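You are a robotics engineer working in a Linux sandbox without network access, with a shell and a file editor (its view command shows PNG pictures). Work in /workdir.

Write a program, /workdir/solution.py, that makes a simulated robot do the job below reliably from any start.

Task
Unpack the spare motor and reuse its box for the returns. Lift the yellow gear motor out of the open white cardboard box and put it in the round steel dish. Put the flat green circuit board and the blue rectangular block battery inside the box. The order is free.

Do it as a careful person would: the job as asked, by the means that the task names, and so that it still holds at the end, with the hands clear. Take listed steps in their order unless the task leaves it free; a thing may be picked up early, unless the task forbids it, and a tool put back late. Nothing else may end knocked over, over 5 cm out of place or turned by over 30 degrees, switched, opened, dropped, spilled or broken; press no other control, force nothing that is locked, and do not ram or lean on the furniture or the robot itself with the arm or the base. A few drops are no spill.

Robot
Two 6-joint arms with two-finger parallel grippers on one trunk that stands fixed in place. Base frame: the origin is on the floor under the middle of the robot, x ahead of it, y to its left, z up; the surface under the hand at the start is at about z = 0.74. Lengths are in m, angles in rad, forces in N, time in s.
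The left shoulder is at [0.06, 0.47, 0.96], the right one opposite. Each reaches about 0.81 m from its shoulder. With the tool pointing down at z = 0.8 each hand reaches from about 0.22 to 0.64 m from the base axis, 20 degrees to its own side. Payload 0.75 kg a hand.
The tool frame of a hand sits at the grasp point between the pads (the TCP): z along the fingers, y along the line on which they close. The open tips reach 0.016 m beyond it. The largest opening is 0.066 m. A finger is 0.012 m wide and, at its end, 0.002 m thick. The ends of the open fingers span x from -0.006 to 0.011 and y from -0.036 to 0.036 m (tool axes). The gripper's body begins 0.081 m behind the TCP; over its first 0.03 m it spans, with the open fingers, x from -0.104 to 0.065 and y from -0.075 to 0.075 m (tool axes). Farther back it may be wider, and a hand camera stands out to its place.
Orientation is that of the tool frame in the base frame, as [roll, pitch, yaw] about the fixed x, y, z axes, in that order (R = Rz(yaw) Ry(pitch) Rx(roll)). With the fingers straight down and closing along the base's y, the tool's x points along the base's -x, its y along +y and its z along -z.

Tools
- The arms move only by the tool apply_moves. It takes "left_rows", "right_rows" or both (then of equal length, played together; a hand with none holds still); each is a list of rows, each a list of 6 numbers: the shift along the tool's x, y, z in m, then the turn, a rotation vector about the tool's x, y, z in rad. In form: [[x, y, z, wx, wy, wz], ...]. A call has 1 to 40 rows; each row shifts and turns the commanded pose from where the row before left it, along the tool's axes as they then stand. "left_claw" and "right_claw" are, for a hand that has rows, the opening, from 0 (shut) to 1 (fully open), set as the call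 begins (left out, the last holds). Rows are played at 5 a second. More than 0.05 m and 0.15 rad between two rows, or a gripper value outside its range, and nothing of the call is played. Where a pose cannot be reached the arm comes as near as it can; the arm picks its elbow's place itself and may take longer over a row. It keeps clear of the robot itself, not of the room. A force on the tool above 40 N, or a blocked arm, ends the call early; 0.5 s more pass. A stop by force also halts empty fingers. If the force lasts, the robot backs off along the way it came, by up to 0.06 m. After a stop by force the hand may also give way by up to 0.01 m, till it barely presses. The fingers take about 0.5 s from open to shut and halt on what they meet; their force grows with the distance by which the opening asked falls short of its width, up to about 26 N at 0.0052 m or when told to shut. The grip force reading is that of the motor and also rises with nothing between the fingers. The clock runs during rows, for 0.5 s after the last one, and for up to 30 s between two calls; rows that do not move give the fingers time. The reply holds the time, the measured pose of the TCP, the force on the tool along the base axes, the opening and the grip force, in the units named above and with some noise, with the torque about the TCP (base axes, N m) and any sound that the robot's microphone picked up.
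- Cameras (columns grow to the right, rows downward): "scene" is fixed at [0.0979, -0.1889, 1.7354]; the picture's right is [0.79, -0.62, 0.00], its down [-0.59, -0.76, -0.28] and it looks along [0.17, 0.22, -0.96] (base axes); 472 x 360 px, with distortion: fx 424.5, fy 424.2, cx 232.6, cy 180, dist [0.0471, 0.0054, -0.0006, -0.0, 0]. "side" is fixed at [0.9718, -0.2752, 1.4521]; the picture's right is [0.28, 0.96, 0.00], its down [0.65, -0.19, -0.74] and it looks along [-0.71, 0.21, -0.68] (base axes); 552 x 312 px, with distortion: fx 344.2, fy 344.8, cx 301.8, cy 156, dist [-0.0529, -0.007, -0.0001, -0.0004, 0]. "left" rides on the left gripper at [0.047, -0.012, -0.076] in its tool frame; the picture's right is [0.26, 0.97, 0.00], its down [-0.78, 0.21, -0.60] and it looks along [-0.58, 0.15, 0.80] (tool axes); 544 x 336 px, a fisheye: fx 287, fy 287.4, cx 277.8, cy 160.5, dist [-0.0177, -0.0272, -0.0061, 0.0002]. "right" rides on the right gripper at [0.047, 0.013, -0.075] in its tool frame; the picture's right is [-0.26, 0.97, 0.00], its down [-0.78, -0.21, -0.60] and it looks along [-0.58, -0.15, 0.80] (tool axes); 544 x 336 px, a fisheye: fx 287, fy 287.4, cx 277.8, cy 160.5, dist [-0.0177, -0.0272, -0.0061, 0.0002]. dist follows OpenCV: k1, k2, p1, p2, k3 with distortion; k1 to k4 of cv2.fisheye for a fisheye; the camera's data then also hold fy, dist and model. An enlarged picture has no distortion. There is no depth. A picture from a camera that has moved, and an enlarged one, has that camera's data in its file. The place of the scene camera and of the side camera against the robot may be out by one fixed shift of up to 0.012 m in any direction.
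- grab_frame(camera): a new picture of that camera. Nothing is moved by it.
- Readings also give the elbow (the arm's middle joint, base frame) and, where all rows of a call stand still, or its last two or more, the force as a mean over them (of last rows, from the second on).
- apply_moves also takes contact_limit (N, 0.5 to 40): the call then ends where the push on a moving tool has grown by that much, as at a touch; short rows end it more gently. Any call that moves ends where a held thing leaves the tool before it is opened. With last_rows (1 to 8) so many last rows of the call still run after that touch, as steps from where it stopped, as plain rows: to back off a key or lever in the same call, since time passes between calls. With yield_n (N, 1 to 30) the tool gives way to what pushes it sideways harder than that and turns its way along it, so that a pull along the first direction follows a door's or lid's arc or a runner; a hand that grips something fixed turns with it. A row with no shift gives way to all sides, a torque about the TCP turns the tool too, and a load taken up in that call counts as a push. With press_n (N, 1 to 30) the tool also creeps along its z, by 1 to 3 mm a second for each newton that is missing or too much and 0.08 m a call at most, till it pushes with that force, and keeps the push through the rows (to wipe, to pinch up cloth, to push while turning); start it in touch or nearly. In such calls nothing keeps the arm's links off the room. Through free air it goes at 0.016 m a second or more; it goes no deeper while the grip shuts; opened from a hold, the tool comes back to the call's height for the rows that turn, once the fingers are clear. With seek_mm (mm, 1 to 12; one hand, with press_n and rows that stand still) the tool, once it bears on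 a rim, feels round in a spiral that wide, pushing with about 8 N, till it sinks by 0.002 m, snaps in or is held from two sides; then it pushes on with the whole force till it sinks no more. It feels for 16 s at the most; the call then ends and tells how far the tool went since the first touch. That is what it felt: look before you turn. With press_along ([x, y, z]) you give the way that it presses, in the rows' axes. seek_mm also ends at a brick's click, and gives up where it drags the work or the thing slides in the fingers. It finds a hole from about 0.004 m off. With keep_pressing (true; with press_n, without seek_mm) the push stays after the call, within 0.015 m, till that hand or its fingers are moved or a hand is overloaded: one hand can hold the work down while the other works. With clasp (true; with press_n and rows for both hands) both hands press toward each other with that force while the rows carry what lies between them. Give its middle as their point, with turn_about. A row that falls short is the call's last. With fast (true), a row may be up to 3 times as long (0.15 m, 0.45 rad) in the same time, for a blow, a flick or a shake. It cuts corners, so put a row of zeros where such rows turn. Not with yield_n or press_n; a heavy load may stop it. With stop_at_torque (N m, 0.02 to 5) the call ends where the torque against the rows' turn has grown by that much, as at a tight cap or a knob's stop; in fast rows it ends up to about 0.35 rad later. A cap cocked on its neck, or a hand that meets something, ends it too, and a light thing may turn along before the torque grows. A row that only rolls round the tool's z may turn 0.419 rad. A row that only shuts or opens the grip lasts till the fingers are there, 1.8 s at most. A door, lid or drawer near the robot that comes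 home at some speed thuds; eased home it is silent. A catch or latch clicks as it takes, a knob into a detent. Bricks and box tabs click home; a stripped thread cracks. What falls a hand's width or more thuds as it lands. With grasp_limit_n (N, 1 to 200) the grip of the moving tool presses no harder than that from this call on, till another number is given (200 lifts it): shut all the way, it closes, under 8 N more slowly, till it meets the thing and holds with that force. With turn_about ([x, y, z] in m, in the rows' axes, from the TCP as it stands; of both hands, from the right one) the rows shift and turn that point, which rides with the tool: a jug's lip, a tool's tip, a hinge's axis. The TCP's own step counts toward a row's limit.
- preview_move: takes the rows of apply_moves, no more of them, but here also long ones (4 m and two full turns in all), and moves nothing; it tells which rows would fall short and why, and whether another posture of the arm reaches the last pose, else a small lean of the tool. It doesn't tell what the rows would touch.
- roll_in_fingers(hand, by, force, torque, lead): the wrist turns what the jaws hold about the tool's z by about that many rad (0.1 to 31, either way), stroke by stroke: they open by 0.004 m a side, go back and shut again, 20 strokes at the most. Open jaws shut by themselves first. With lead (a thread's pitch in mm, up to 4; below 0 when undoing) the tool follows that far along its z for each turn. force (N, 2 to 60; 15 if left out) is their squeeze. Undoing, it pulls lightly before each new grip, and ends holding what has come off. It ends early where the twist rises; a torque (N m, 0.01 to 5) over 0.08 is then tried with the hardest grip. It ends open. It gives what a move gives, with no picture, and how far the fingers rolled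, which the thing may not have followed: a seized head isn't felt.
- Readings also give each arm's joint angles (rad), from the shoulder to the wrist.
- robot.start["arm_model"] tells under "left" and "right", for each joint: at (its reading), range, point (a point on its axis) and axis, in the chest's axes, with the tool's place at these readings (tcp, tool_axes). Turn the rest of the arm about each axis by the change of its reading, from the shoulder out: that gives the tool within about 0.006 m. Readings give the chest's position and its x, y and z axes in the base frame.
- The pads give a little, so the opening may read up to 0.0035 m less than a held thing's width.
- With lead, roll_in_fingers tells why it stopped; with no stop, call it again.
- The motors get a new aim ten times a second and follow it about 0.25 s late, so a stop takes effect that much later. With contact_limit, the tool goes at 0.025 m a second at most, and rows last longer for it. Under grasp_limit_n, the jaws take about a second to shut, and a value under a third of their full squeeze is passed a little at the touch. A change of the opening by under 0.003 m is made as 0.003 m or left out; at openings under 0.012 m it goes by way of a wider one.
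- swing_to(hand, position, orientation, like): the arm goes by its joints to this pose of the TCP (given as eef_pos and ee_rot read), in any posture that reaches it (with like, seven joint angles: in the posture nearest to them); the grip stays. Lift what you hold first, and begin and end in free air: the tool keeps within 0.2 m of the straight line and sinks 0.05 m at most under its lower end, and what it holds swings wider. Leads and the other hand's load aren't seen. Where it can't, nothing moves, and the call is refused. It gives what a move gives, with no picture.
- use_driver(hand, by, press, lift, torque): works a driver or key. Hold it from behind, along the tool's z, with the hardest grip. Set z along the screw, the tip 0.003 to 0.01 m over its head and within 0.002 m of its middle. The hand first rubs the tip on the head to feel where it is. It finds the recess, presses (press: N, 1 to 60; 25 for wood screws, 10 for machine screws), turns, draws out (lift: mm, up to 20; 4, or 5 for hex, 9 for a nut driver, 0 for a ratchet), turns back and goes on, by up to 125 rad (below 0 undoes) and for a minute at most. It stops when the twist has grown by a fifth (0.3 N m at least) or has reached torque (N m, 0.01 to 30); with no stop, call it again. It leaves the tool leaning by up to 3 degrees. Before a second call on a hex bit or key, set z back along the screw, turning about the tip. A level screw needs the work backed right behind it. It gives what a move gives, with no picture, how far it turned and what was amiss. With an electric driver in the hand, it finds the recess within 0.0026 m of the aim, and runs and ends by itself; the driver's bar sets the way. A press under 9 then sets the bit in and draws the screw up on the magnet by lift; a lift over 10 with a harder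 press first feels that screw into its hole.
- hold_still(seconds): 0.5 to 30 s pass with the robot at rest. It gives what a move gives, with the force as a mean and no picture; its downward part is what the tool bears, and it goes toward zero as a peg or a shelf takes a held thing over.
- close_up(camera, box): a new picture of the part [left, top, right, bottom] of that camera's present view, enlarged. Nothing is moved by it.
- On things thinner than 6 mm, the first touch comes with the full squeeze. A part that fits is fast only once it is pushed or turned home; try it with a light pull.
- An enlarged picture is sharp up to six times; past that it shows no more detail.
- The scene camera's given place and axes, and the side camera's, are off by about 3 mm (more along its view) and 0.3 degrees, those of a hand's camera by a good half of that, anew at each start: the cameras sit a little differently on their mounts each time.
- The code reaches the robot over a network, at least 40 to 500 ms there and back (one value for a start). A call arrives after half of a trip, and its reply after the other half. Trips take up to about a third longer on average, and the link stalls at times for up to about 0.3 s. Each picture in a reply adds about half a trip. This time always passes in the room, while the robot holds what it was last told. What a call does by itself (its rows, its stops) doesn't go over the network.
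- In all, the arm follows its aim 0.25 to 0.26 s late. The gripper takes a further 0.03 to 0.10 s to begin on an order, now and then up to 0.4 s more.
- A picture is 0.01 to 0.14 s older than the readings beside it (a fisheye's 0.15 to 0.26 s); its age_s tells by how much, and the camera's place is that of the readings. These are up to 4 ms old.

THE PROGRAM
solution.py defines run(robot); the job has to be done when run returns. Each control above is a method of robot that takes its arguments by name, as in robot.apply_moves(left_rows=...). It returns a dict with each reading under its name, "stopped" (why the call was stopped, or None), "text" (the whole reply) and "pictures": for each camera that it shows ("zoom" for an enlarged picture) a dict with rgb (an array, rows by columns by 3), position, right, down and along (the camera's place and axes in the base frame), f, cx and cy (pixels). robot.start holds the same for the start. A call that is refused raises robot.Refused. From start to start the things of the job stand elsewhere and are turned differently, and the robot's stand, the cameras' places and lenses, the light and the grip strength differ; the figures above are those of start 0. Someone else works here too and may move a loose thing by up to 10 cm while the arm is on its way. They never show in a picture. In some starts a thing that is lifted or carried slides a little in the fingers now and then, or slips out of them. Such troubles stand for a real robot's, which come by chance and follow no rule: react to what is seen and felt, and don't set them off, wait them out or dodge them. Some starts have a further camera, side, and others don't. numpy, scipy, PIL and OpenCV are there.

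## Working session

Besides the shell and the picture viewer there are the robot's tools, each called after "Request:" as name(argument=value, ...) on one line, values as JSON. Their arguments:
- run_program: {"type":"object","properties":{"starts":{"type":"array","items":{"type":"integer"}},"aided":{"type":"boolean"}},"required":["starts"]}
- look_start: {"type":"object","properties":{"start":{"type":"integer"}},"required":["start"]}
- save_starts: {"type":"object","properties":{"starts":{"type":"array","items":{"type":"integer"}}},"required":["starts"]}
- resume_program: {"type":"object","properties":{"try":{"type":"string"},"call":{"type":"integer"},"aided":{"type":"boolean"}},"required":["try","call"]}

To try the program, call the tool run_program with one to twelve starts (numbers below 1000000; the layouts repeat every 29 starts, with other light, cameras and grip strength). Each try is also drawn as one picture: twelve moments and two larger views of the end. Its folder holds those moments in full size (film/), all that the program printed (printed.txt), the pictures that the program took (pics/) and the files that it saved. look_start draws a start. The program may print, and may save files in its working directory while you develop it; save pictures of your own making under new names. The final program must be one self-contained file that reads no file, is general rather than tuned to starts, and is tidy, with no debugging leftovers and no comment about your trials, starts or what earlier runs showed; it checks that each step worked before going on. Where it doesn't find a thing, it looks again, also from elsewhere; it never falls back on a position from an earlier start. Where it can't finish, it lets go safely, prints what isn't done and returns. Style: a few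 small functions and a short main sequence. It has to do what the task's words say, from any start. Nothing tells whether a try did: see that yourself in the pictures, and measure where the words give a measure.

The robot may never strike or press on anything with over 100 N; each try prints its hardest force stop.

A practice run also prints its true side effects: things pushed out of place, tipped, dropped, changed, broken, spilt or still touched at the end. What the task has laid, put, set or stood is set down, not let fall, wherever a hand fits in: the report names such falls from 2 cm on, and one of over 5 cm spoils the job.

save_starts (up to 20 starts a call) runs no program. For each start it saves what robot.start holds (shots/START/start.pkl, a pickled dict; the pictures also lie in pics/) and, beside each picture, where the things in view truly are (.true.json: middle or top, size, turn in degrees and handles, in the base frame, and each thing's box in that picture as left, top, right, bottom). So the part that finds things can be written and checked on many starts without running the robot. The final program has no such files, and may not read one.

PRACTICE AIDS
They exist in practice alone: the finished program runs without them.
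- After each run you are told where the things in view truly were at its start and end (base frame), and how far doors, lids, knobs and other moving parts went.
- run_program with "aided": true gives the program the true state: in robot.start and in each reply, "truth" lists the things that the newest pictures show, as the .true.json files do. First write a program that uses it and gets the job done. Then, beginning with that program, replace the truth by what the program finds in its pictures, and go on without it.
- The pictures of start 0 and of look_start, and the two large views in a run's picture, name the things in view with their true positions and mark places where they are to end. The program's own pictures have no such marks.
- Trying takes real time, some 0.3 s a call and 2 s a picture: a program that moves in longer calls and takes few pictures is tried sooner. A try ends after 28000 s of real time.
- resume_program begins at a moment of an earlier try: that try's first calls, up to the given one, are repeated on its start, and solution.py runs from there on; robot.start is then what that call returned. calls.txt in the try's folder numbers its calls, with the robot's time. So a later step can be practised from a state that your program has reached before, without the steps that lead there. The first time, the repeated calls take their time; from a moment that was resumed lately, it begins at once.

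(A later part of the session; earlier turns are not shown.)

```bash
cd /workdir/dev; cat mk.sh; echo ------; cat p1_see.py; echo ------; cat rec.py
```

```text
#!/bin/sh
cd /workdir/dev; cat p1_see.py p2_find.py p3_arm.py "$@" rec.py > ../solution.py; python3 -m py_compile ../solution.py && rm -rf ../__pycache__
------
import copy

import cv2
import numpy as np
from scipy.ndimage import map_coordinates
from scipy.spatial.transform import Rotation

TABLE = 0.74
AREA = np.array([[0.10, -0.62], [0.80, 0.62]])  # the part of the bench that is mapped
CELL = 0.001                                    # side of a map cell
UP = np.array([0.0, 0.0, 1.0])
RANDOM = np.random.default_rng(0)


# ---------------------------------------------------------------- geometry

def frame(position=(0, 0, 0), turn=(0, 0, 0)):
    """A pose as a 4x4 matrix, from a position and a rotation vector (or stacks of them)."""
    position, turn = np.broadcast_arrays(np.asarray(position, float), np.asarray(turn, float))
    pose = np.zeros(position.shape[:-1] + (4, 4))
    pose[..., :3, :3] = Rotation.from_rotvec(turn.copy()).as_matrix()
    pose[..., :3, 3] = position
    pose[..., 3, 3] = 1
    return pose


def apply(pose, points):
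    return points @ np.swapaxes(pose[..., :3, :3], -1, -2) + pose[..., None, :3, 3]


def turn_of(matrix):
    return Rotation.from_matrix(matrix[:3, :3]).as_rotvec()


def nudged(pose, twist):
    """The pose shifted and turned about its own origin, both along the base's axes."""
    moved = frame(turn=twist[3:]) @ pose
    moved[:3, 3] = pose[:3, 3] + twist[:3]
    return moved


def twist_between(a, b):
    return np.r_[b[:3, 3] - a[:3, 3], turn_of(b[:3, :3] @ a[:3, :3].T)]


def heading(vector):
    return np.arctan2(vector[..., 1], vector[..., 0])


def wrap(angle, period=2 * np.pi):
    return (angle + period / 2) % period - period / 2


def hand_pose(position, yaw, tilt=0.0, roll=0.0):
    """Fingers down, the camera looking toward yaw, the tips tilted that way and rolled sideways."""
    roll, tilt, yaw = (np.multiply.outer(angle, axis) for angle, axis in zip((roll, np.pi - tilt, yaw), np.eye(3)))
    return frame(position, yaw) @ frame(turn=tilt) @ frame(turn=roll)


def block(size, middle=(0, 0, 0)):
    signs = np.array([[x, y, z] for x in (-1, 1) for y in (-1, 1) for z in (-1, 1)])
    return signs * np.asarray(size) / 2 + middle


def finger(width, side):
    """Corners of one finger in the tool frame."""
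    sections = ((0.016, -0.005, 0.009, 0.002), (-0.028, -0.020, 0.024, 0.022),
                (-0.045, -0.026, 0.029, 0.026), (-0.072, -0.026, 0.029, 0.026))
    return np.array([[x, side * (width / 2 + y), z]
                     for z, low, high, thick in sections for x in (low, high) for y in (0, thick)])


# ---------------------------------------------------------------- pictures

def blur(image, sigma):
    return cv2.GaussianBlur(image, (0, 0), sigma)


def ramp(values, low, high):
    return np.clip((values - low) / (high - low), 0, 1)


class View:
    """A picture without distortion, with the camera's pose and colours measured against the wood."""

    def __init__(self, rgb, seen, lens, pose):
        self.rgb, self.seen, self.lens, self.pose = rgb, seen.astype(np.float32), lens, pose
        log = np.log(blur(rgb.astype(np.float32), 0.7) + 6)
        red, blue, light = log[..., 0] - log[..., 1], log[..., 2] - log[..., 1], log[..., 1]
        wood = seen & (abs(red - 0.25) < 0.2) & (abs(blue + 0.45) < 0.25) & (light > 4.2)
        if wood.sum() < 500:
            usual = (0.21, -0.35, 5.0)
        else:
            usual = [np.median(channel[wood]) for channel in (red, blue, light)]
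        self.red, self.blue, self.light = red - usual[0], blue - usual[1], light - usual[2]
        self.wood = ramp(np.hypot(self.red / 1.5, self.blue), 0.17, 0.11) * ramp(self.light, -1.3, -1.0)

    def project(self, points):
        local = (points - self.pose[:3, 3]) @ self.pose[:3, :3]
        return self.lens[0] * local[..., :2] / np.maximum(local[..., 2:], 0.003) + self.lens[1:]

    def sample(self, image, points):
        pixels = self.project(points)
        return map_coordinates(image, [pixels[..., 1], pixels[..., 0]], order=1)

    def plan(self, image, z=TABLE, low=AREA[0], high=AREA[1], cell=CELL):
        """The image as it falls on the level z; rows run along x, columns along y."""
        x, y = (np.arange(round((b - a) / cell)) * cell + a for a, b in zip(low, high))
        points = np.stack(np.broadcast_arrays(x[:, None], y, z), -1)
        pixels = np.clip(self.project(points), -9, 9999).astype(np.float32)
        return cv2.remap(image.astype(np.float32), pixels[..., 0], pixels[..., 1], cv2.INTER_LINEAR)

    def masked(self, points, inside=False, margin=7):
        """The view without what lies behind the solid with these corners, or with that alone."""
        hull = cv2.convexHull(np.clip(self.project(points), -9999, 9999).astype(np.int32))
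        mask = cv2.fillConvexPoly(np.full_like(self.seen, not inside), hull, int(inside))
        view = copy.copy(self)
        view.seen = self.seen * cv2.polylines(mask, [hull], True, 0, 2 * margin)
        return view


def camera_pose(picture):
    axes = np.c_[picture["right"], picture["down"], picture["along"]]
    return frame(picture["position"], Rotation.from_matrix(axes).as_rotvec())


def fisheye_view(picture):
    lens = np.array([picture["f"], 340.0, 240.0])
    source = np.array([[picture["f"], 0, picture["cx"]], [0, picture["fy"], picture["cy"]], [0, 0, 1]])
    target = np.array([[lens[0], 0, lens[1]], [0, lens[0], lens[2]], [0, 0, 1]])
    u, v = cv2.fisheye.initUndistortRectifyMap(source, np.array(picture["dist"], float), np.eye(3),
                                               target, (680, 480), cv2.CV_32FC1)
    rows, columns = picture["rgb"].shape[:2]
    seen = (u > 2) & (u < columns - 3) & (v > 2) & (v < rows - 3) & (np.hypot(u - picture["cx"], v - picture["cy"]) < 272)
    rgb = cv2.remap(picture["rgb"], u, v, cv2.INTER_CUBIC, borderMode=cv2.BORDER_REPLICATE)
    return View(rgb, seen, lens, camera_pose(picture))


def scene_view(robot):
    """A sharp picture of the bench, joined from close-ups of the scene camera."""
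    whole = robot.start["pictures"]["scene"]
    rows, columns = whole["rgb"].shape[:2]
    pose = camera_pose(whole)
    parts = int(np.ceil(1050 * (pose[2, 3] - TABLE) / whole["f"]))
    lens = np.array([whole["f"], whole["cx"], whole["cy"]]) * parts
    size = (columns * parts, rows * parts)
    local = (np.mgrid[0.22:0.69:0.02, -0.48:0.53:0.02, TABLE:1:1].reshape(3, -1).T - pose[:3, 3]) @ pose[:3, :3]
    wanted = (lens[0] * local[:, :2] / local[:, 2:] + lens[1:]) // (columns, rows)
    rgb, seen = np.zeros(size[::-1] + (3,), np.uint8), np.zeros(size[::-1], bool)
    for i, j in np.unique(wanted[((wanted >= 0) & (wanted < parts)).all(1)], axis=0):
        box = np.array([i * columns, j * rows, (i + 1) * columns, (j + 1) * rows]) / parts + (-4, -3, 4, 3)
        box = np.clip(box, 0, (columns, rows) * 2).astype(int)
        tile = robot.close_up(camera="scene", box=box.tolist())["pictures"]["zoom"]
        scale = lens[0] / tile["f"]
        warp = np.array([[scale, 0, lens[1] - scale * tile["cx"]], [0, scale, lens[2] - scale * tile["cy"]]])
        inside = cv2.warpAffine(np.ones(tile["rgb"].shape[:2], np.float32), warp, size) > 0.999
        rgb[inside] = cv2.warpAffine(tile["rgb"], warp, size)[inside]
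        seen |= inside
    return View(rgb, seen, lens, pose)


# ---------------------------------------------------------------- where a hand camera truly is

def grain(view, low=AREA[0], high=AREA[1]):
    """The wood's grain in plan, at an even contrast, and where there is any."""
    light = view.plan(view.light + view.blue / 2, TABLE, low, high)
    bare = (view.plan(view.wood * view.seen, TABLE, low, high) > 0.3) & (blur(abs(light - blur(light, 2.5)), 1) < 0.07)
    bare = cv2.erode(bare.astype(np.float32), np.ones((5, 5)))
    fine = (light - blur(light * bare, 2.5) / (blur(bare, 2.5) + 1e-4)) * bare
    fine /= np.sqrt(blur(fine * fine, 8) / (blur(bare, 8) + 1e-3)) + 0.003
    return np.clip(fine, -2.5, 2.5), bare


def match_grain(view, table, search, half, stride):
    """Places where patches of the view's grain seem to lie, and how far off the table's map has them."""
    height = view.pose[2, 3] - TABLE
    middle = (view.pose[:2, 3] + 0.6 * height * view.pose[:2, 2] - AREA[0]) / CELL
    span = min(1.5 * height + 0.05, 0.3) / CELL
    low, high = (np.clip(middle + s, search, np.array(table.shape) - search).astype(int) for s in (-span, span))
    found = []
    if min(high - low) > 2 * half:
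        fine, bare = grain(view, AREA[0] + low * CELL, AREA[0] + high * CELL)
        for i in range(half, fine.shape[0] - half, stride):
            for j in range(half, fine.shape[1] - half, stride):
                patch = np.s_[i - half:i + half + 1, j - half:j + half + 1]
                if bare[patch].mean() < 0.6:
                    continue
                (x, y), wide = low + (i, j), half + search
                fit = cv2.matchTemplate(table[x - wide:x + wide + 1, y - wide:y + wide + 1], fine[patch], cv2.TM_CCORR)
                a, b = np.unravel_index(fit.argmax(), fit.shape)
                strong = fit[a, b] > 0.25 * np.sqrt((fine[patch] ** 2).sum() * fine[patch].size)
                if strong and min(a, b) > 0 and max(a, b) < 2 * search:
                    found.append([x, y, a - search + vertex(fit[a - 1:a + 2, b]), b - search + vertex(fit[a, b - 1:b + 2])])
    found = np.reshape(found, (-1, 4)) * CELL
    return np.c_[found[:, :2] + AREA[0], np.full(len(found), TABLE)], found[:, 2:]


def vertex(three):
    return (three[0] - three[2]) / (2 * (three[0] + three[2] - 2 * three[1]) - 1e-9)


def solve_camera(pose, places, shifts, tolerance):
    """The camera pose that explains most of the shifts, their number, and the pose's information matrix."""
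    if len(places) < 8:
        return pose, 0, None
    rays = places - pose[:3, 3]
    moves = [np.broadcast_to(axis, rays.shape) for axis in np.eye(3)] + [np.cross(axis, rays) for axis in np.eye(3)]
    slopes = np.stack([move[:, :2] - rays[:, :2] * move[:, 2:] / rays[:, 2:] for move in moves], -1)
    prior = np.diag([0.08] * 3 + [0.012] * 3) ** 2
    picks = RANDOM.integers(len(places), size=(600, 3))
    a, b = slopes[picks].reshape(-1, 6, 6).transpose(0, 2, 1), shifts[picks].reshape(-1, 6, 1)
    guesses = np.linalg.solve(a @ a.transpose(0, 2, 1) + prior, a @ b)[..., 0]
    misses = np.linalg.norm(np.einsum("nij,kj->kni", slopes, guesses) - shifts, axis=2)
    twist = guesses[np.maximum(0, tolerance - misses).sum(1).argmax()]
    for _ in range(6):
        weights = np.maximum(0, 1 - ((slopes @ twist - shifts) ** 2).sum(1) / tolerance ** 2)
        a = (slopes * weights[:, None, None]).reshape(-1, 6)
        twist = np.linalg.solve(a.T @ a + prior / 10, a.T @ (shifts * weights[:, None]).ravel())
    return nudged(pose, twist), int((weights > 0).sum()), (a.T @ a + prior / 10) / 0.0015 ** 2


def register(view, table, roughly_known):
    """Corrects the view's pose by the wood's grain. Returns how sure that is, or None if it failed."""
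    expected, tries = view.pose, []
    for yaw in (0,) if roughly_known else (0, 0.08, -0.08):
        view.pose = nudged(expected, np.r_[0, 0, 0, UP * yaw])
        matches = match_grain(view, table, 14 if roughly_known else 50, 18, 16)
        tries.append(solve_camera(view.pose, *matches, 0.004))
    view.pose = max(tries, key=lambda result: result[1])[0]
    for search, tolerance in ((9, 0.002), (4, 0.0012)):
        places, shifts = match_grain(view, table, search, 14, 9)
        view.pose, count, information = solve_camera(view.pose, places, shifts, tolerance)
    if count < max(30, 0.5 * len(places)):
        view.pose = expected
        return None
    return information
------


# ---- development recorder
import pickle as _pk, time as _tm
np.set_printoptions(precision=4, suppress=True, linewidth=170)
_LOG = []; _F = None
def dbg(*a):
    global _F
    _F = _F or open('dbg.txt', 'w'); print(*a, file=_F); _F.flush()
class _Rec:
    def __init__(s, r): s.r = r; s.start = r.start; s.Refused = r.Refused; _LOG.append(('start', {}, r.start))
    def __getattr__(s, n):
        def f(**k):
            out = getattr(s.r, n)(**k); _LOG.append((n, k, out))
            odd = [l for l in out['text'].split('\n') if n == 'apply_moves' and not l.startswith(('left_', 'right_', 't:', 'chest', 'left joints', 'right joints'))]
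            if odd or out['stopped']: dbg('  call', len(_LOG) - 1, out['stopped'], odd)
            return out
        return f
_run = run
def run(robot):
    t = _tm.time()
    try: _run(_Rec(robot))
    finally:
        dbg('real time', round(_tm.time() - t), 'calls', len(_LOG)); _pk.dump(_LOG, open('log.pkl', 'wb'))
```

```bash
cd /workdir/dev; cat p2_find.py; echo ------; cat p3_arm.py
```

```text
# ---------------------------------------------------------------- finding the things

def green(view):
    return ramp(view.red, -0.35, -0.6) * ramp(view.blue, 0.25, 0.1)


def blue(view):
    return ramp(view.blue - view.red, 0.68, 0.88) * ramp(view.blue, 0.35, 0.5)


def yellow(view):
    return ramp(view.blue, -0.2, -0.45) * ramp(view.red, -0.35, -0.25) * ramp(view.light, -1.3, -1.0)


def pale(view):
    return (1 - view.wood) * ramp(view.light, -1.1, -0.8)


def not_wood(view):
    return 1 - view.wood


class Thing:
    """A thing of the job. Its pose is that of the middle of its foot, with x along its length."""

    def __init__(self, name, colour, least, sizes, legs=0.0, bite=0.0, floor=0.0, wall=0.0):
        self.name, self.colour = name, colour
        self.least = least            # the score from which a fit counts
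        self.sizes = np.array(sizes)  # of its coloured part, one for each way in which it can lie
        self.legs = legs              # how high that part is above its foot
        self.bite = bite              # at what part of its height the fingertips take it
        self.floor, self.wall = floor, wall
        self.size, self.pose, self.holder = self.sizes[0], None, None

    def corners(self, margin=0.0, size=None):
        size = self.size if size is None else size
        if self is not DISH:
            return block(size + 2 * margin, UP * (self.legs + size[2] / 2))
        angles = np.linspace(0, 2 * np.pi, 14, endpoint=False)
        return np.c_[np.cos(angles), np.sin(angles), 0 * angles] * (size[0] / 2 + margin) + UP * self.legs

    def bulk(self):
        """The corners of all of it."""
        corners = self.corners() * ((1.55, 1.1, 1.2) if self is MOTOR else 1)
        return np.r_[corners, corners * (0.85, 0.85, 0)]

    def rim(self):
        corners = self.corners()
        return apply(self.pose, corners[corners[:, 2] > corners[:, 2].max() - 0.001])

    def inside(self, points):
        """How far within its outline the points lie, seen from above, and how far under its top."""
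        local, most = apply(np.linalg.inv(self.pose), points), self.bulk().max(0)
        if self is DISH:
            return most[0] - np.hypot(local[..., 0], local[..., 1]), most[2] - local[..., 2]
        return (most - abs(local))[..., :2].min(-1), most[2] - local[..., 2]


BOX = Thing("box", pale, 0.5, [(0.110, 0.090, 0.097)], floor=0.014, wall=0.002)
DISH = Thing("dish", not_wood, 0.4, [(0.153, 0.153, 0.0)], legs=0.041, floor=0.002, wall=0.014)
BOARD = Thing("circuit board", green, 0.56, [(0.070, 0.050, 0.0016)], legs=0.008, bite=0.3)
MOTOR = Thing("motor", yellow, 0.45, [(0.049, 0.0225, 0.019)], bite=0.25)
BATTERY = Thing("battery", blue, 0.62, [(0.0265, 0.0175, 0.046), (0.046, 0.0265, 0.0175), (0.046, 0.0175, 0.0265)], bite=0.3)
THINGS = (BOX, DISH, BOARD, MOTOR, BATTERY)


def climb(score, start, spread, rounds=9, count=160):
    """The best parameters near start, by a narrowing random search, and their score."""
    best, spread = np.array(start, float), np.array(spread, float)
    for _ in range(rounds):
        trials = best + RANDOM.normal(size=(count, len(best))) * spread * (np.arange(count) > 0)[:, None]
        values = score(trials)
        order = np.argsort(values)[::-1]
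        best, spread = trials[order[0]], np.minimum(0.3 * spread + 0.6 * trials[order[:12]].std(0), 0.75 * spread)
    return best, values[order[0]]


def within_outline(view, row_sums, corners):
    """The sums of some images within the outlines of a stack of solids, and the outlines' areas."""
    pixels = view.project(corners)
    top, tall = pixels[..., 1].min(1), np.ptp(pixels[..., 1], axis=1)
    rows = top[:, None] + tall[:, None] * (np.arange(24) + 0.5) / 24
    a, b = (pixels[:, None, index] for index in np.triu_indices(pixels.shape[1], 1))
    part = (rows[..., None] - a[..., 1]) / (b[..., 1] - a[..., 1] + 1e-9)
    columns, crossing = a[..., 0] + part * (b[..., 0] - a[..., 0]), (part >= 0) & (part <= 1)
    left, right = np.where(crossing, columns, 1e9).min(2), np.where(crossing, columns, -1e9).max(2)
    ends = [[rows, np.clip(side - 0.5, 0, view.seen.shape[1] - 1)] for side in (left, right)]
    sums = [map_coordinates(s, ends[1], order=1) - map_coordinates(s, ends[0], order=1) for s in row_sums]
    return np.array([values.mean(1) * tall for values in sums + [right - left]])


def patches(view, thing):
    """Where the thing's colour is seen, with the gaps of print and wires closed."""
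    radius = int(view.lens[0] * 0.005 / (view.pose[2, 3] - TABLE)) + 1
    kernel = cv2.getStructuringElement(cv2.MORPH_ELLIPSE, (2 * radius + 1, 2 * radius + 1))
    return cv2.morphologyEx((thing.colour(view) * view.seen).astype(np.float32), cv2.MORPH_CLOSE, kernel) * view.seen


def outline_score(view, thing, colour, on_wood):
    """A function that tells for a stack of poses how well the colour fills the thing's outline and no more."""
    solid = on_wood * not_wood(view) * view.seen
    filling = np.maximum(colour, solid) if thing is BATTERY else colour  # much of the battery is label
    images = (colour, filling, np.maximum(filling, 0.3 * solid), view.seen)
    row_sums = [np.cumsum(image, axis=1, dtype=float) for image in images]

    def score(poses, size):
        inner, outer = (within_outline(view, row_sums, apply(poses, thing.corners(m, size))) for m in (0, 0.005))
        coloured, filled, _, seen, area = inner
        _, _, spilt, ring_seen, ring = np.maximum(outer - inner, 0)
        inside = np.minimum(coloured / (0.15 * seen + 1), 1) * filled / (0.8 * seen + 0.2 * area + 1)
        return inside - (1.5 * spilt + 0.15 * (ring - ring_seen)) / (0.8 * ring_seen + 0.2 * ring + 1)
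    return score


def standing(params, level):
    x, y, yaw = np.moveaxis(params, -1, 0)
    return frame(np.stack([x, y, 0 * x + level], -1), np.multiply.outer(yaw, UP))


def blobs(view, thing, colour, level):
    """Places in plan where a patch of the thing's size stands out, the clearest first."""
    cell = 0.003
    image = view.plan(blur(colour, 1.0), level + thing.legs + thing.size[2] / 2, cell=cell)
    sigma = thing.sizes[0, :2].mean() / 3.3 / cell
    peaks = blur(image, sigma) - blur(image, 2 * sigma)
    cells = np.argwhere((peaks > 0.04) & (peaks == cv2.dilate(peaks, np.ones((9, 9)))))
    return cells[np.argsort(-peaks[tuple(cells.T)])] * cell + AREA[0]


def outline_fits(view, thing, holder, near):
    """Scores, poses and sizes with which the thing's outline fits, on the table or in the holder."""
    level = TABLE + (holder.floor if holder else 0)
    colour = patches(view, thing)
    score, fits = outline_score(view, thing, colour, holder is None), []
    places = [p for p in blobs(view, thing, colour, level) if near is None or np.linalg.norm(p - near[:2]) < 0.13]
    for place in places[:6]:
        for size in thing.sizes:
            def at(params):
                return score(standing(params, level), size)
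            yaws = (0,) if thing is DISH else np.arange(3) * np.pi / 3
            params, value = max((climb(at, [*place, yaw], [size[0] / 7, size[0] / 7, 0.35], 4, 60) for yaw in yaws),
                                key=lambda fit: fit[1])
            if value > 0.15:
                params, value = climb(at, params, [0.002, 0.002, 0.08], 7, 80)
                fits.append((value, standing(params, level), size, holder))
    return fits


def rim_score(view, thing):
    """A function that tells for a stack of poses how clearly the rim of the box or the dish shows there."""
    if thing is BOX:
        along = np.linspace(-0.92, 0.92, 16)
        unit = np.concatenate([np.c_[along, 0 * along + side, 0 * along][:, axes]
                               for side in (-1, 1) for axes in ([0, 1, 2], [1, 0, 2])])
        points, outward = unit * (BOX.size / 2 - 0.001) + UP * BOX.size[2], 0.0022 * np.fix(unit)
    else:
        unit = Rotation.from_rotvec(np.outer(np.arange(64) * np.pi / 32, UP)).apply([1, 0, 0])
        points, outward = unit * 0.074 + UP * DISH.legs, 0.003 * unit
    tone = view.light - 2 * view.blue * (thing is DISH)

    def score(poses):
        inside, on, outside, beside = (apply(poses, points + off) for off in (-outward, 0, outward, np.cross(UP, 2 * outward) - outward))
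        inner, rim, outer, other = (view.sample(tone, p) / 0.35 for p in (inside, on, outside, beside))
        if thing is BOX:
            clear = (np.tanh(rim - inner) + np.tanh(rim - outer)) / 2
        else:
            clear = np.tanh(abs(outer - inner)) - np.tanh(abs(other - inner))
        seen = view.sample(view.seen, inside) * view.sample(view.seen, outside)
        return (clear * seen * (1 - view.sample(view.wood, inside))).sum(1) / (0.75 * seen.sum(1) + 0.25 * len(unit))
    return score


def fit_rim(view, thing, pose, turns=(0, 0, np.pi / 2, np.pi / 2), spread=0.005):
    score, start = rim_score(view, thing), np.r_[pose[:2, 3], heading(pose[:3, 0])]

    def at(params):
        return score(standing(params, TABLE)) - 0.002 * (((params - start)[:, :2] / spread) ** 2).sum(1)
    params, value = max((climb(at, start + (0, 0, turn), [spread, spread, 20 * spread], 9, 250) for turn in turns),
                        key=lambda fit: fit[1])
    return value, standing(params, TABLE)


def motor_middle(view, gearbox):
    """The middle of the whole motor, which lies toward the end with the dark cap and the red wire."""
    marks = (ramp(view.light, -0.7, -1.2) + 2 * ramp(view.red, 0.3, 0.6)) * view.seen
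    spots = np.mgrid[0.0:0.043:0.002, -0.010:0.011:0.002, 0.018:1:1].reshape(3, -1).T
    ways = (gearbox, gearbox @ frame(turn=UP * np.pi))
    return max(ways, key=lambda pose: view.sample(marks, apply(pose, spots)).sum()) @ frame((0.014, 0, 0))


def all_fits(view, thing, near=None):
    fits = []
    for holder in (BOX, DISH):
        if holder.pose is not None and thing not in (BOX, holder):
            if thing is not DISH:
                fits += outline_fits(view.masked(holder.rim(), inside=True, margin=2), thing, holder, near)
            view = view.masked(apply(holder.pose, holder.corners()), margin=2)
    fits += outline_fits(view, thing, None, near)
    if thing in (BOX, DISH):
        fits = [fit_rim(view, thing, fit[1]) + fit[2:] for fit in fits]
    return sorted(fits, key=lambda fit: -fit[0])


def locate(view, thing, near=None):
    """Sets the thing's pose by this view, or to None if it doesn't show there."""
    fits, before = all_fits(view, thing, near), thing.pose
    dbg('   locate', thing.name, [(round(f[0], 2), f[1][:2, 3].round(3).tolist(), f[3] and f[3].name) for f in fits[:3]])  #D
    thing.pose = thing.holder = None
    if fits and fits[0][0] > thing.least:
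        _, thing.pose, thing.size, thing.holder = fits[0]
        if thing is MOTOR:
            thing.pose = motor_middle(view, thing.pose)
        elif before is not None and before[:3, 0] @ thing.pose[:3, 0] < 0:
            thing.pose = thing.pose @ frame(turn=UP * np.pi)
    compare(thing)  #D


def follow_rim(view, holder):
    """Refines the pose of the box or the dish, or sets it to None if the rim isn't there any more."""
    value, pose = fit_rim(view, holder, holder.pose, (0, 0), 0.0025)
    dbg('   rim', holder.name, round(value, 2), (twist_between(holder.pose, pose) * [1e3, 1e3, 0, 0, 0, 57.3])[[0, 1, 5]].round(1))  #D
    holder.pose = pose if value > 0.6 * holder.least else None
    compare(holder)  #D
------


# ---------------------------------------------------------------- an arm

class Trouble(Exception):
    """A step didn't go as planned."""


class Arm:
    """One arm. All poses are true ones; the error of its readings is learnt from what its camera sees."""

    REACH = 0.577  # from shoulder to wrist; any straighter and the joints' friction reads as a push
    # How large the errors may be: joint zeros, sag of shoulder and elbow, the map's place,
    # and the camera's place on the hand.
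    SPREAD = np.r_[0.02, 0.01, 0.015, 0.06, 0.02, 0.03, 0.04, 0.04, 0.008, 0.008, 0.002, [0.005] * 3,
                   [0.0018] * 3, [0.003] * 3]

    def __init__(self, robot, side):
        model = robot.start["arm_model"][side]
        shoulder, elbow, wrist = np.array(model["point"])[[1, 3, 5]]
        self.robot, self.side, self.reading = robot, side, robot.start
        self.shoulder = shoulder + robot.start["chest position"]
        self.upper, self.fore, self.hand = np.linalg.norm(np.diff([shoulder, elbow, wrist, model["tcp"]], axis=0), axis=1)
        self.errors, self.rest = np.zeros(len(self.SPREAD)), np.zeros(6)
        self.normal, self.evidence = np.diag(self.SPREAD ** -2.0), np.zeros(len(self.SPREAD))
        self.looks = 0
        self.load, self.hold = None, None  # the thing in the fingers, and its pose in the tool frame

    @property
    def width(self):
        return self.reading[self.side + "_grip_width"]

    @property
    def read_pose(self):
        turn = Rotation.from_euler("xyz", self.reading[self.side + "_ee_rot"]).as_rotvec()
        return frame(self.reading[self.side + "_eef_pos"], turn)

    @property
    def pose(self):
        return nudged(self.read_pose, self.offset(self.read_pose))

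    def wrist(self, pose):
        return pose[..., :3, 3] - self.hand * pose[..., :3, 2]

    def slopes(self, pose):
        """How each of the errors shifts and turns the hand at this pose."""
        tcp, wrist = pose[:3, 3], self.wrist(pose)
        out = wrist - self.shoulder
        span = min(np.linalg.norm(out), self.upper + self.fore)
        across = np.cross(UP, out) / np.hypot(*out[:2])
        lift = np.arccos(min(1, (self.upper ** 2 + span ** 2 - self.fore ** 2) / (2 * self.upper * span)))
        elbow = self.shoulder + Rotation.from_rotvec(-lift * across).apply(out) * self.upper / np.linalg.norm(out)
        fore = (wrist - elbow) / np.linalg.norm(wrist - elbow)
        bend = np.cross(fore, pose[:3, 2])
        axes = np.array([UP, across, across, fore, bend / (np.linalg.norm(bend) + 1e-6), pose[:3, 2]])
        joints = np.r_[np.cross(axes, tcp - [self.shoulder, self.shoulder, elbow, wrist, wrist, wrist]).T, axes.T]
        sag = joints[:, 1:3] * [np.hypot(*out[:2]), np.hypot(*(wrist - elbow)[:2])]
        return np.c_[joints, sag, np.eye(6), np.kron(np.eye(2), pose[:3, :3])]

    def offset(self, read):
        return self.slopes(read)[:, :-6] @ self.errors[:-6] + self.rest

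    def as_read(self, pose):
        read = pose
        for _ in range(3):
            read = nudged(pose, -self.offset(read))
        return read

    def stretch(self, pose):
        return np.linalg.norm(self.wrist(pose) - self.shoulder - self.errors[8:11], axis=-1)

    def leaning(self, pose):
        """The pose, with the fingers leaning outward if that is needed to reach it."""
        across = np.cross(pose[:3, 3] - self.shoulder, UP)
        for _ in range(50):
            if self.stretch(pose) <= self.REACH:
                break
            pose = nudged(pose, np.r_[0, 0, 0, 0.015 * across / np.linalg.norm(across)])
        return pose

    def look(self, table):
        """A view from the hand camera; it also refines what is known of the arm's errors."""
        picture = self.robot.grab_frame(camera=self.side)["pictures"][self.side]
        view, read = fisheye_view(picture), self.read_pose
        expected = self.pose  #D
        mount, slopes = np.linalg.inv(read) @ view.pose, self.slopes(read)
        view.pose = nudged(read, slopes @ self.errors + self.rest) @ mount
        load = [apply(self.hold, self.load.bulk() * 1.1)] if self.load else []
        for solid in [finger(self.width, -1), finger(self.width, 1)] + load:
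            view = view.masked(apply(self.pose, solid))
        information = register(view, table, self.looks > 1)
        if information is not None:
            measured = twist_between(read, view.pose @ np.linalg.inv(mount))
            lever = np.eye(6)
            lever[:3, 3:] = np.cross(np.eye(3), read[:3, 3] - view.pose[:3, 3]).T
            noise = lever @ np.linalg.inv(information) @ lever.T + np.diag([0.0002] * 3 + [0.0007] * 3) ** 2
            unmodelled = np.diag([0.0005] * 3 + [0.0015] * 3) ** 2
            weight = np.linalg.inv(noise + unmodelled)
            self.normal += slopes.T @ weight @ slopes
            self.evidence += slopes.T @ weight @ measured
            self.errors = np.linalg.solve(self.normal, self.evidence)
            self.rest = unmodelled @ weight @ (measured - slopes @ self.errors)
            self.looks += 1
        dbg('   look', len(_LOG) - 1, self.side, information is not None, (twist_between(expected, self.pose) * ([1e3] * 3 + [57.3] * 3)).round(1))  #D
        return view

    def play(self, poses, still=2, **options):
        """Plays the steps from the present reading through these poses (as read)."""
        path = [self.read_pose] + poses
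        steps = [np.linalg.inv(a) @ b for a, b in zip(path, path[1:])]
        rows = [np.r_[step[:3, 3], turn_of(step)].tolist() for step in steps] + [[0.0] * 6] * still
        for first in range(0, len(rows), 40):
            self.reading = self.robot.apply_moves(**{self.side + "_rows": rows[first:first + 40]}, **options)
            if self.reading["stopped"]:
                raise Trouble(self.reading["stopped"])

    def grip(self, width, **options):
        self.play([], 3, **{self.side + "_claw": min(width / 0.066, 1.0)}, **options)

    def step(self, goal, pace=0.03, **options):
        """One move on a straight line for the wrist; the hand turns the way that its last joint allows."""
        ends = [self.read_pose, self.as_read(goal)]
        wrists = [self.wrist(pose) for pose in ends]
        outward = [heading(wrist - self.shoulder) for wrist in wrists]
        yaws = [out + wrap(heading(pose[:3, 1]) - np.pi / 2 - out) for pose, out in zip(ends, outward)]
        leans = [turn_of(frame(turn=-UP * yaw) @ pose @ hand_pose((0, 0, 0), 0).T) for pose, yaw in zip(ends, yaws)]
        turning = abs(yaws[1] - yaws[0]) + np.linalg.norm(leans[1] - leans[0])
        length = np.linalg.norm(wrists[1] - wrists[0]) + self.hand * np.linalg.norm(leans[1] - leans[0])
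        poses = []
        for part in np.linspace(0, 1, int(max(length / pace, turning / 0.13)) + 2)[1:]:
            wrist, yaw, lean = (a + part * (b - a) for a, b in (wrists, yaws, leans))
            pose = frame(wrist, UP * yaw) @ frame(turn=lean) @ hand_pose((0, 0, 0), 0)
            poses.append(pose @ frame((0, 0, self.hand)))
        self.play(poses, **options)
        dbg('     ', len(_LOG) - 1, self.side, 'to', goal[:3, 3].round(3), 'miss', (twist_between(goal, self.pose) * ([1e3] * 3 + [57.3] * 3)).round(1), self.reading[self.side + '_ft_force'], self.width, round(self.stretch(goal), 3))  #D

    def miss(self, goal):
        twist = twist_between(self.pose, goal)
        return max(np.linalg.norm(twist[:3]), 0.07 * np.linalg.norm(twist[3:]))

    def move(self, goal, within=0.012, tries=3, **options):
        """Steps to the goal till the friction's lag is made up."""
        for _ in range(tries):
            self.step(goal, **options)
            if self.miss(goal) < within:
                break
```

```bash
cd /workdir/dev; cat p4_plan.py; echo ------; cat t3.py; echo -----; echo ----; cat common.py; cat d9.py
```

```text
# ---------------------------------------------------------------- choosing the hand's poses

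GRID = 0.004                         # side of a cell of the clutter map
PAD = np.array([0.002, 0.0, 0.012])  # between the ends of the pads, in the tool frame
BODY = np.concatenate([grid.reshape(3, -1).T for grid in (  # the underside of the gripper and its cameras
    np.mgrid[-0.022:0.022:3j, -0.075:0.075:11j, -0.078:0:1j],
    np.mgrid[0.04:0.064:2j, -0.03:0.03:5j, -0.069:0:1j],
    np.mgrid[-0.12:-0.05:4j, -0.025:0.025:3j, -0.085:0:1j])])


def clutter_map(view):
    """Guessed heights of what stands around, from its width; the floor beside the bench counts as clutter."""
    free = (view.wood * view.seen > 0.5).astype(np.uint8)
    for thing in THINGS:
        if thing.pose is not None:
            cv2.fillConvexPoly(free, cv2.convexHull(view.project(apply(thing.pose, thing.bulk() * 1.1)).astype(np.int32)), 1)
    taken = cv2.morphologyEx((view.plan(free, cell=GRID) < 0.5).astype(np.uint8), cv2.MORPH_CLOSE, np.ones((2, 2)))
    heights = np.minimum(cv2.distanceTransform(taken, cv2.DIST_L2, 3) * 2 * GRID, 0.05)
    return blur(cv2.dilate(heights, np.ones((9, 9))) * taken, 0.8)


def on_map(image, points):
    return map_coordinates(image, np.moveaxis((points[..., :2] - AREA[0]) / GRID, -1, 0), order=1, mode="nearest")


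def opening(thing, holder):
    """How wide the fingers open around the thing; the box's walls leave them little room."""
    return min(thing.size[1] + 0.015, 0.052 if holder is BOX else 0.066)


def hand_cost(bench, arm, hands, thing, holder):
    """How bad each of a stack of hand poses is for work on the thing, on the table or in the holder."""
    width = opening(thing, holder)
    points = apply(hands, np.r_[finger(width, -1), finger(width, 1), BODY])
    depth = np.zeros(points.shape[:-1])
    if holder is None:
        depth = 0.25 * np.maximum(TABLE + on_map(bench.clutter, points) - points[..., 2], 0)
    for other in THINGS:
        if other.pose is not None and other is not thing and other.holder is None:
            within, under = other.inside(points)
            deep = np.minimum(other.wall - within, under - 0.008) if other is holder else np.minimum(within, under) + 0.008
            depth = np.maximum(depth, deep)
    stretch = arm.stretch(hands)
    twisted = abs(wrap(heading(hands[..., :3, 1]) - np.pi / 2 - heading(arm.wrist(hands) - arm.shoulder)))
    return (depth.max(-1) / 0.003 + depth.sum(-1) / 0.04
            + (np.maximum(stretch - 0.555, 0) / 0.025) ** 2 + np.maximum(stretch - arm.REACH, 0) / 0.001
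            + (twisted / 3) ** 2 + 30 * np.maximum(twisted - 2.8, 0))


def tips_at(thing, width, height, along, across, yaw, tilt, roll):
    """Hand poses in the thing's frame, with the lowest fingertip at this height above its foot."""
    hands = hand_pose((0, 0, 0), yaw, tilt, roll)
    lowest = apply(hands, np.r_[finger(width, -1), finger(width, 1)])[..., 2].min(-1)
    pad = hands[..., :3, :3] @ PAD
    hands[..., :3, 3] = np.stack([along - pad[..., 0], across - pad[..., 1], height - lowest], -1)
    return hands


def grasps(thing, params):
    return tips_at(thing, thing.size[1], thing.bite * thing.size[2], *np.moveaxis(params, -1, 0))


def best_grasp(bench, arm, thing, yaw, skew=0.06):
    """The cost and the hand's pose, in the thing's frame, of the best grasp from about this yaw."""
    ideal, slack = np.array([0, 0, yaw, 0, 0]), np.array([thing.size[0] / 6 if thing is BOARD else 0.003, 0.002, skew, 0.45, 0.04])

    def score(params):
        steep = 40 * np.maximum(abs(params[:, 3] - 0.3) - 0.42, 0)
        hands = thing.pose @ grasps(thing, params)
        return -(((params - ideal) / slack) ** 2).sum(1) - steep - hand_cost(bench, arm, hands, thing, thing.holder)
    params, value = climb(score, ideal, np.minimum(slack, 0.6), 12, 250)
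    return -value, grasps(thing, params)


def set_down_poses(thing, params, level):
    """Poses of the thing, leaning a little, with its lowest corner on the level; and what that lean costs."""
    lean = frame(turn=np.c_[params[:, 3:], 0 * params[:, 0]]) @ standing(params[:, :3] * (0, 0, 1), 0)
    rise = -apply(lean, thing.bulk())[..., 2].min(-1)
    lean[:, :3, 3] = np.c_[params[:, :2], level + rise]
    return lean, (rise / 0.005) ** 2 + (params[:, 3:] ** 2).sum(1) / 0.25 ** 2


def best_delivery(bench, arm, thing, hold, holder):
    """The cost and the hand's pose, in the holder's frame, of the best way to set the thing down in it."""
    middle = np.r_[holder.pose[:2, 3], heading(holder.pose[:3, 0]) + np.pi / 2]
    level = TABLE + holder.floor - (thing.legs if holder is BOX else 0)
    slack = np.array([0.004, 0.004, 0.05] if holder is BOX else [0.012, 0.012, 9.0])

    def score(params):
        poses, cost = set_down_poses(thing, params, level)
        off = params[:, :3] - middle
        off[:, 2] = wrap(off[:, 2], np.pi)
        jut = np.maximum(holder.wall + 0.003 - holder.inside(apply(poses, thing.bulk()))[0].min(-1), 0) / 0.002
        return -cost - jut - ((off / slack) ** 2).sum(1) - hand_cost(bench, arm, poses @ np.linalg.inv(hold), thing, holder)
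    params, value = max((climb(score, [*middle + (0, 0, turn), 0, 0], [*np.minimum(slack, 0.8), 0.1, 0.1], 10, 200)
                         for turn in (0, np.pi)), key=lambda fit: fit[1])
    return -value, np.linalg.inv(holder.pose) @ set_down_poses(thing, params[None], level)[0][0] @ np.linalg.inv(hold)


def best_relay(bench, arm, taker, thing):
    """The hand's pose for setting its load down on a free spot where the taker can grasp it from straight above."""
    room = cv2.distanceTransform((bench.clutter < 0.003).astype(np.uint8), cv2.DIST_L2, 3) * GRID
    upright = grasps(thing, np.array([[0, 0, 0, 0, 0], [0, 0, np.pi, 0, 0]]))

    def score(params):
        poses, cost = set_down_poses(thing, params, TABLE)
        spots, corners = standing(params[:, :3], TABLE), apply(poses, thing.bulk())
        gap = on_map(room, corners).min(-1)
        for other in THINGS:
            if other.pose is not None and other is not thing:
                gap = np.minimum(gap, -other.inside(corners)[0].max(-1))
        cost += (np.maximum(0.05 - gap, 0) / 0.018) ** 2 + 2 * np.linalg.norm(params[:, :2] - arm.pose[:2, 3], axis=1)
        cost += np.minimum(*(hand_cost(bench, taker, spots @ grasp, thing, None) for grasp in upright))
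        return -cost - hand_cost(bench, arm, poses @ np.linalg.inv(arm.hold), thing, None)
    starts = RANDOM.uniform([0.17, -0.35, -np.pi, 0, 0], [0.55, 0.35, np.pi, 0, 0], (3000, 5))
    params, value = max((climb(score, start, [0.02, 0.02, 0.3, 0.08, 0.08], 9, 120)
                         for start in starts[np.argsort(-score(starts))[:5]]), key=lambda fit: fit[1])
    dbg('  relay', round(-value, 1), params.round(3))  #D
    return set_down_poses(thing, params[None], TABLE)[0][0] @ np.linalg.inv(arm.hold)
------
import sys,time
exec(open('p1_see.py').read()+open('p2_find.py').read()+open('p3_arm.py').read()+open('p4_plan.py').read()+open('d9.py').read())
def dbg(*a):
    if 'relay' in a[0]: print(*a)
def compare(t): pass
class B: pass
def desc(arm,h):
    z=h[:3,2]; return '%s st%.3f tilt%2.0f'%(arm.side[0],arm.stretch(h),np.degrees(np.arccos(-z[2])))
ims=[]
for s in map(int,sys.argv[1:]) if len(sys.argv)>1 else STARTS:
    V,sh,tr=views(s); R=B(); R.start=load(s)[0]; b=B(); b.arms=[Arm(R,h) for h in('left','right')]
    for a in b.arms: a.errors[8:11]=sh
    for t in THINGS: t.pose=None
    for t in THINGS: locate(V[0],t)
    b.clutter=clutter_map(V[0]); t0=time.time(); ims.append(cv2.resize(cv2.applyColorMap((b.clutter/.06*255).astype(np.uint8),cv2.COLORMAP_TURBO)[::-1,::-1,::-1],None,fx=2,fy=2))
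    for th,ho in ((MOTOR,DISH),(BOARD,BOX),(BATTERY,BOX)):
        o=[]
        for a in b.arms:
            c,g=min((best_grasp(b,a,th,y) for y in (0,np.pi)),key=lambda x:x[0])
            if c>150: continue
            d,p=best_delivery(b,a,th,np.linalg.inv(g),ho)
            e='%s c%.1f al%.0f'%(desc(a,th.pose@g),c,g[0,3]*1e3)
            if th is BOARD:
                c2,g2=min((best_grasp(b,a,th,y,9) for y in (0,np.pi)),key=lambda x:x[0]); e+=' [turn %.0f c%.1f %s]'%(np.degrees(wrap(heading(g2[:3,1])-np.pi/2,np.pi)),c2,desc(a,th.pose@g2)[2:])
            o.append(e+' -> %.1f %s'%(d,desc(a,ho.pose@p)[2:]))
        print(s,th.name[-5:],' | '.join(o))
save('h.png',grid(ims[:6],2))
-----
----
import pickle, json, os, numpy as np, cv2
def load(s):
    st=pickle.load(open(f'/workdir/shots/{s}/start.pkl','rb'))
    tr={}
    for c in st['pictures']:
        for t in json.load(open(f'/workdir/shots/{s}/pics/000_{c}.true.json'))['things']:
            tr.setdefault(t['name'],t)
    return st,tr
def save(p,rgb): cv2.imwrite(p,cv2.cvtColor(np.ascontiguousarray(rgb),cv2.COLOR_RGB2BGR))
def grid(ims,n):
    h=max(i.shape[0] for i in ims); w=max(i.shape[1] for i in ims)
    ims=[np.pad(i,((0,h-i.shape[0]),(0,w-i.shape[1]),(0,0))) for i in ims]
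    while len(ims)%n: ims.append(np.zeros_like(ims[0]))
    return np.vstack([np.hstack(ims[i:i+n]) for i in range(0,len(ims),n)])
from scipy.spatial.transform import Rotation as Rot
np.set_printoptions(precision=4, suppress=True, linewidth=170)
def proj(p,P,pos=None,R=None):
    R=np.c_[p['right'],p['down'],p['along']] if R is None else R
    d=(np.atleast_2d(P)-(p['position'] if pos is None else pos))@R
    if p.get('model')=='fisheye':
        r=np.hypot(d[:,0],d[:,1])+1e-12; th=np.arctan2(r,d[:,2]); k=p['dist']
        td=th*(1+k[0]*th**2+k[1]*th**4+k[2]*th**6+k[3]*th**8); x=d[:,0]/r*td; y=d[:,1]/r*td
    else:
        x=d[:,0]/d[:,2]; y=d[:,1]/d[:,2]
        if 'dist' in p:
            k1,k2,p1,p2,k3=p['dist']; r2=x*x+y*y; g=1+k1*r2+k2*r2**2+k3*r2**3
            x,y=x*g+2*p1*x*y+p2*(r2+2*x*x), y*g+p1*(r2+2*y*y)+2*p2*x*y
    return np.c_[p['cx']+p['f']*x,p['cy']+p.get('fy',p['f'])*y]
def wire(img,p,t,sc=1,col=(255,0,255),**k):
    c=np.array(t['centre']); s=np.array(t['size'])/2; R=Rot.from_euler('z',t['yaw'],degrees=True)
    V=[np.array([a,b,d]) for a in(-1,1) for b in(-1,1) for d in(-1,1)]
    for a in V:
        for b in V:
            if np.abs(a-b).sum()==2 and (a-b).sum()>0:
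                uv=(proj(p,c+R.apply(np.linspace(a*s,b*s,10)),**k)+.5)*sc-.5
                if np.abs(uv).max()<1e4: cv2.polylines(img,[np.round(uv*16).astype(np.int32)],False,col,1,cv2.LINE_AA,4)
import pickle
from common import load,save,grid
STARTS=(0,1,2,3,5,6,7,8,9,10,11,12)
def views(s):
    V,shift=pickle.load(open(f'c9/{s}.pkl','rb')); return [View(*v) for v in V],shift,load(s)[1]
def centre(tr,n): return np.array(tr[n].get('centre',tr[n].get('top')))
def crop(v,p,r,size=128):
    u=v.project(p[None])[0]; k=v.lens[0]*r/((p-v.pose[:3,3])@v.pose[:3,2]); s=size/2/k
    return cv2.warpAffine(v.rgb,np.array([[s,0,size/2-s*u[0]],[0,s,size/2-s*u[1]]]),(size,size),flags=cv2.INTER_CUBIC)
```

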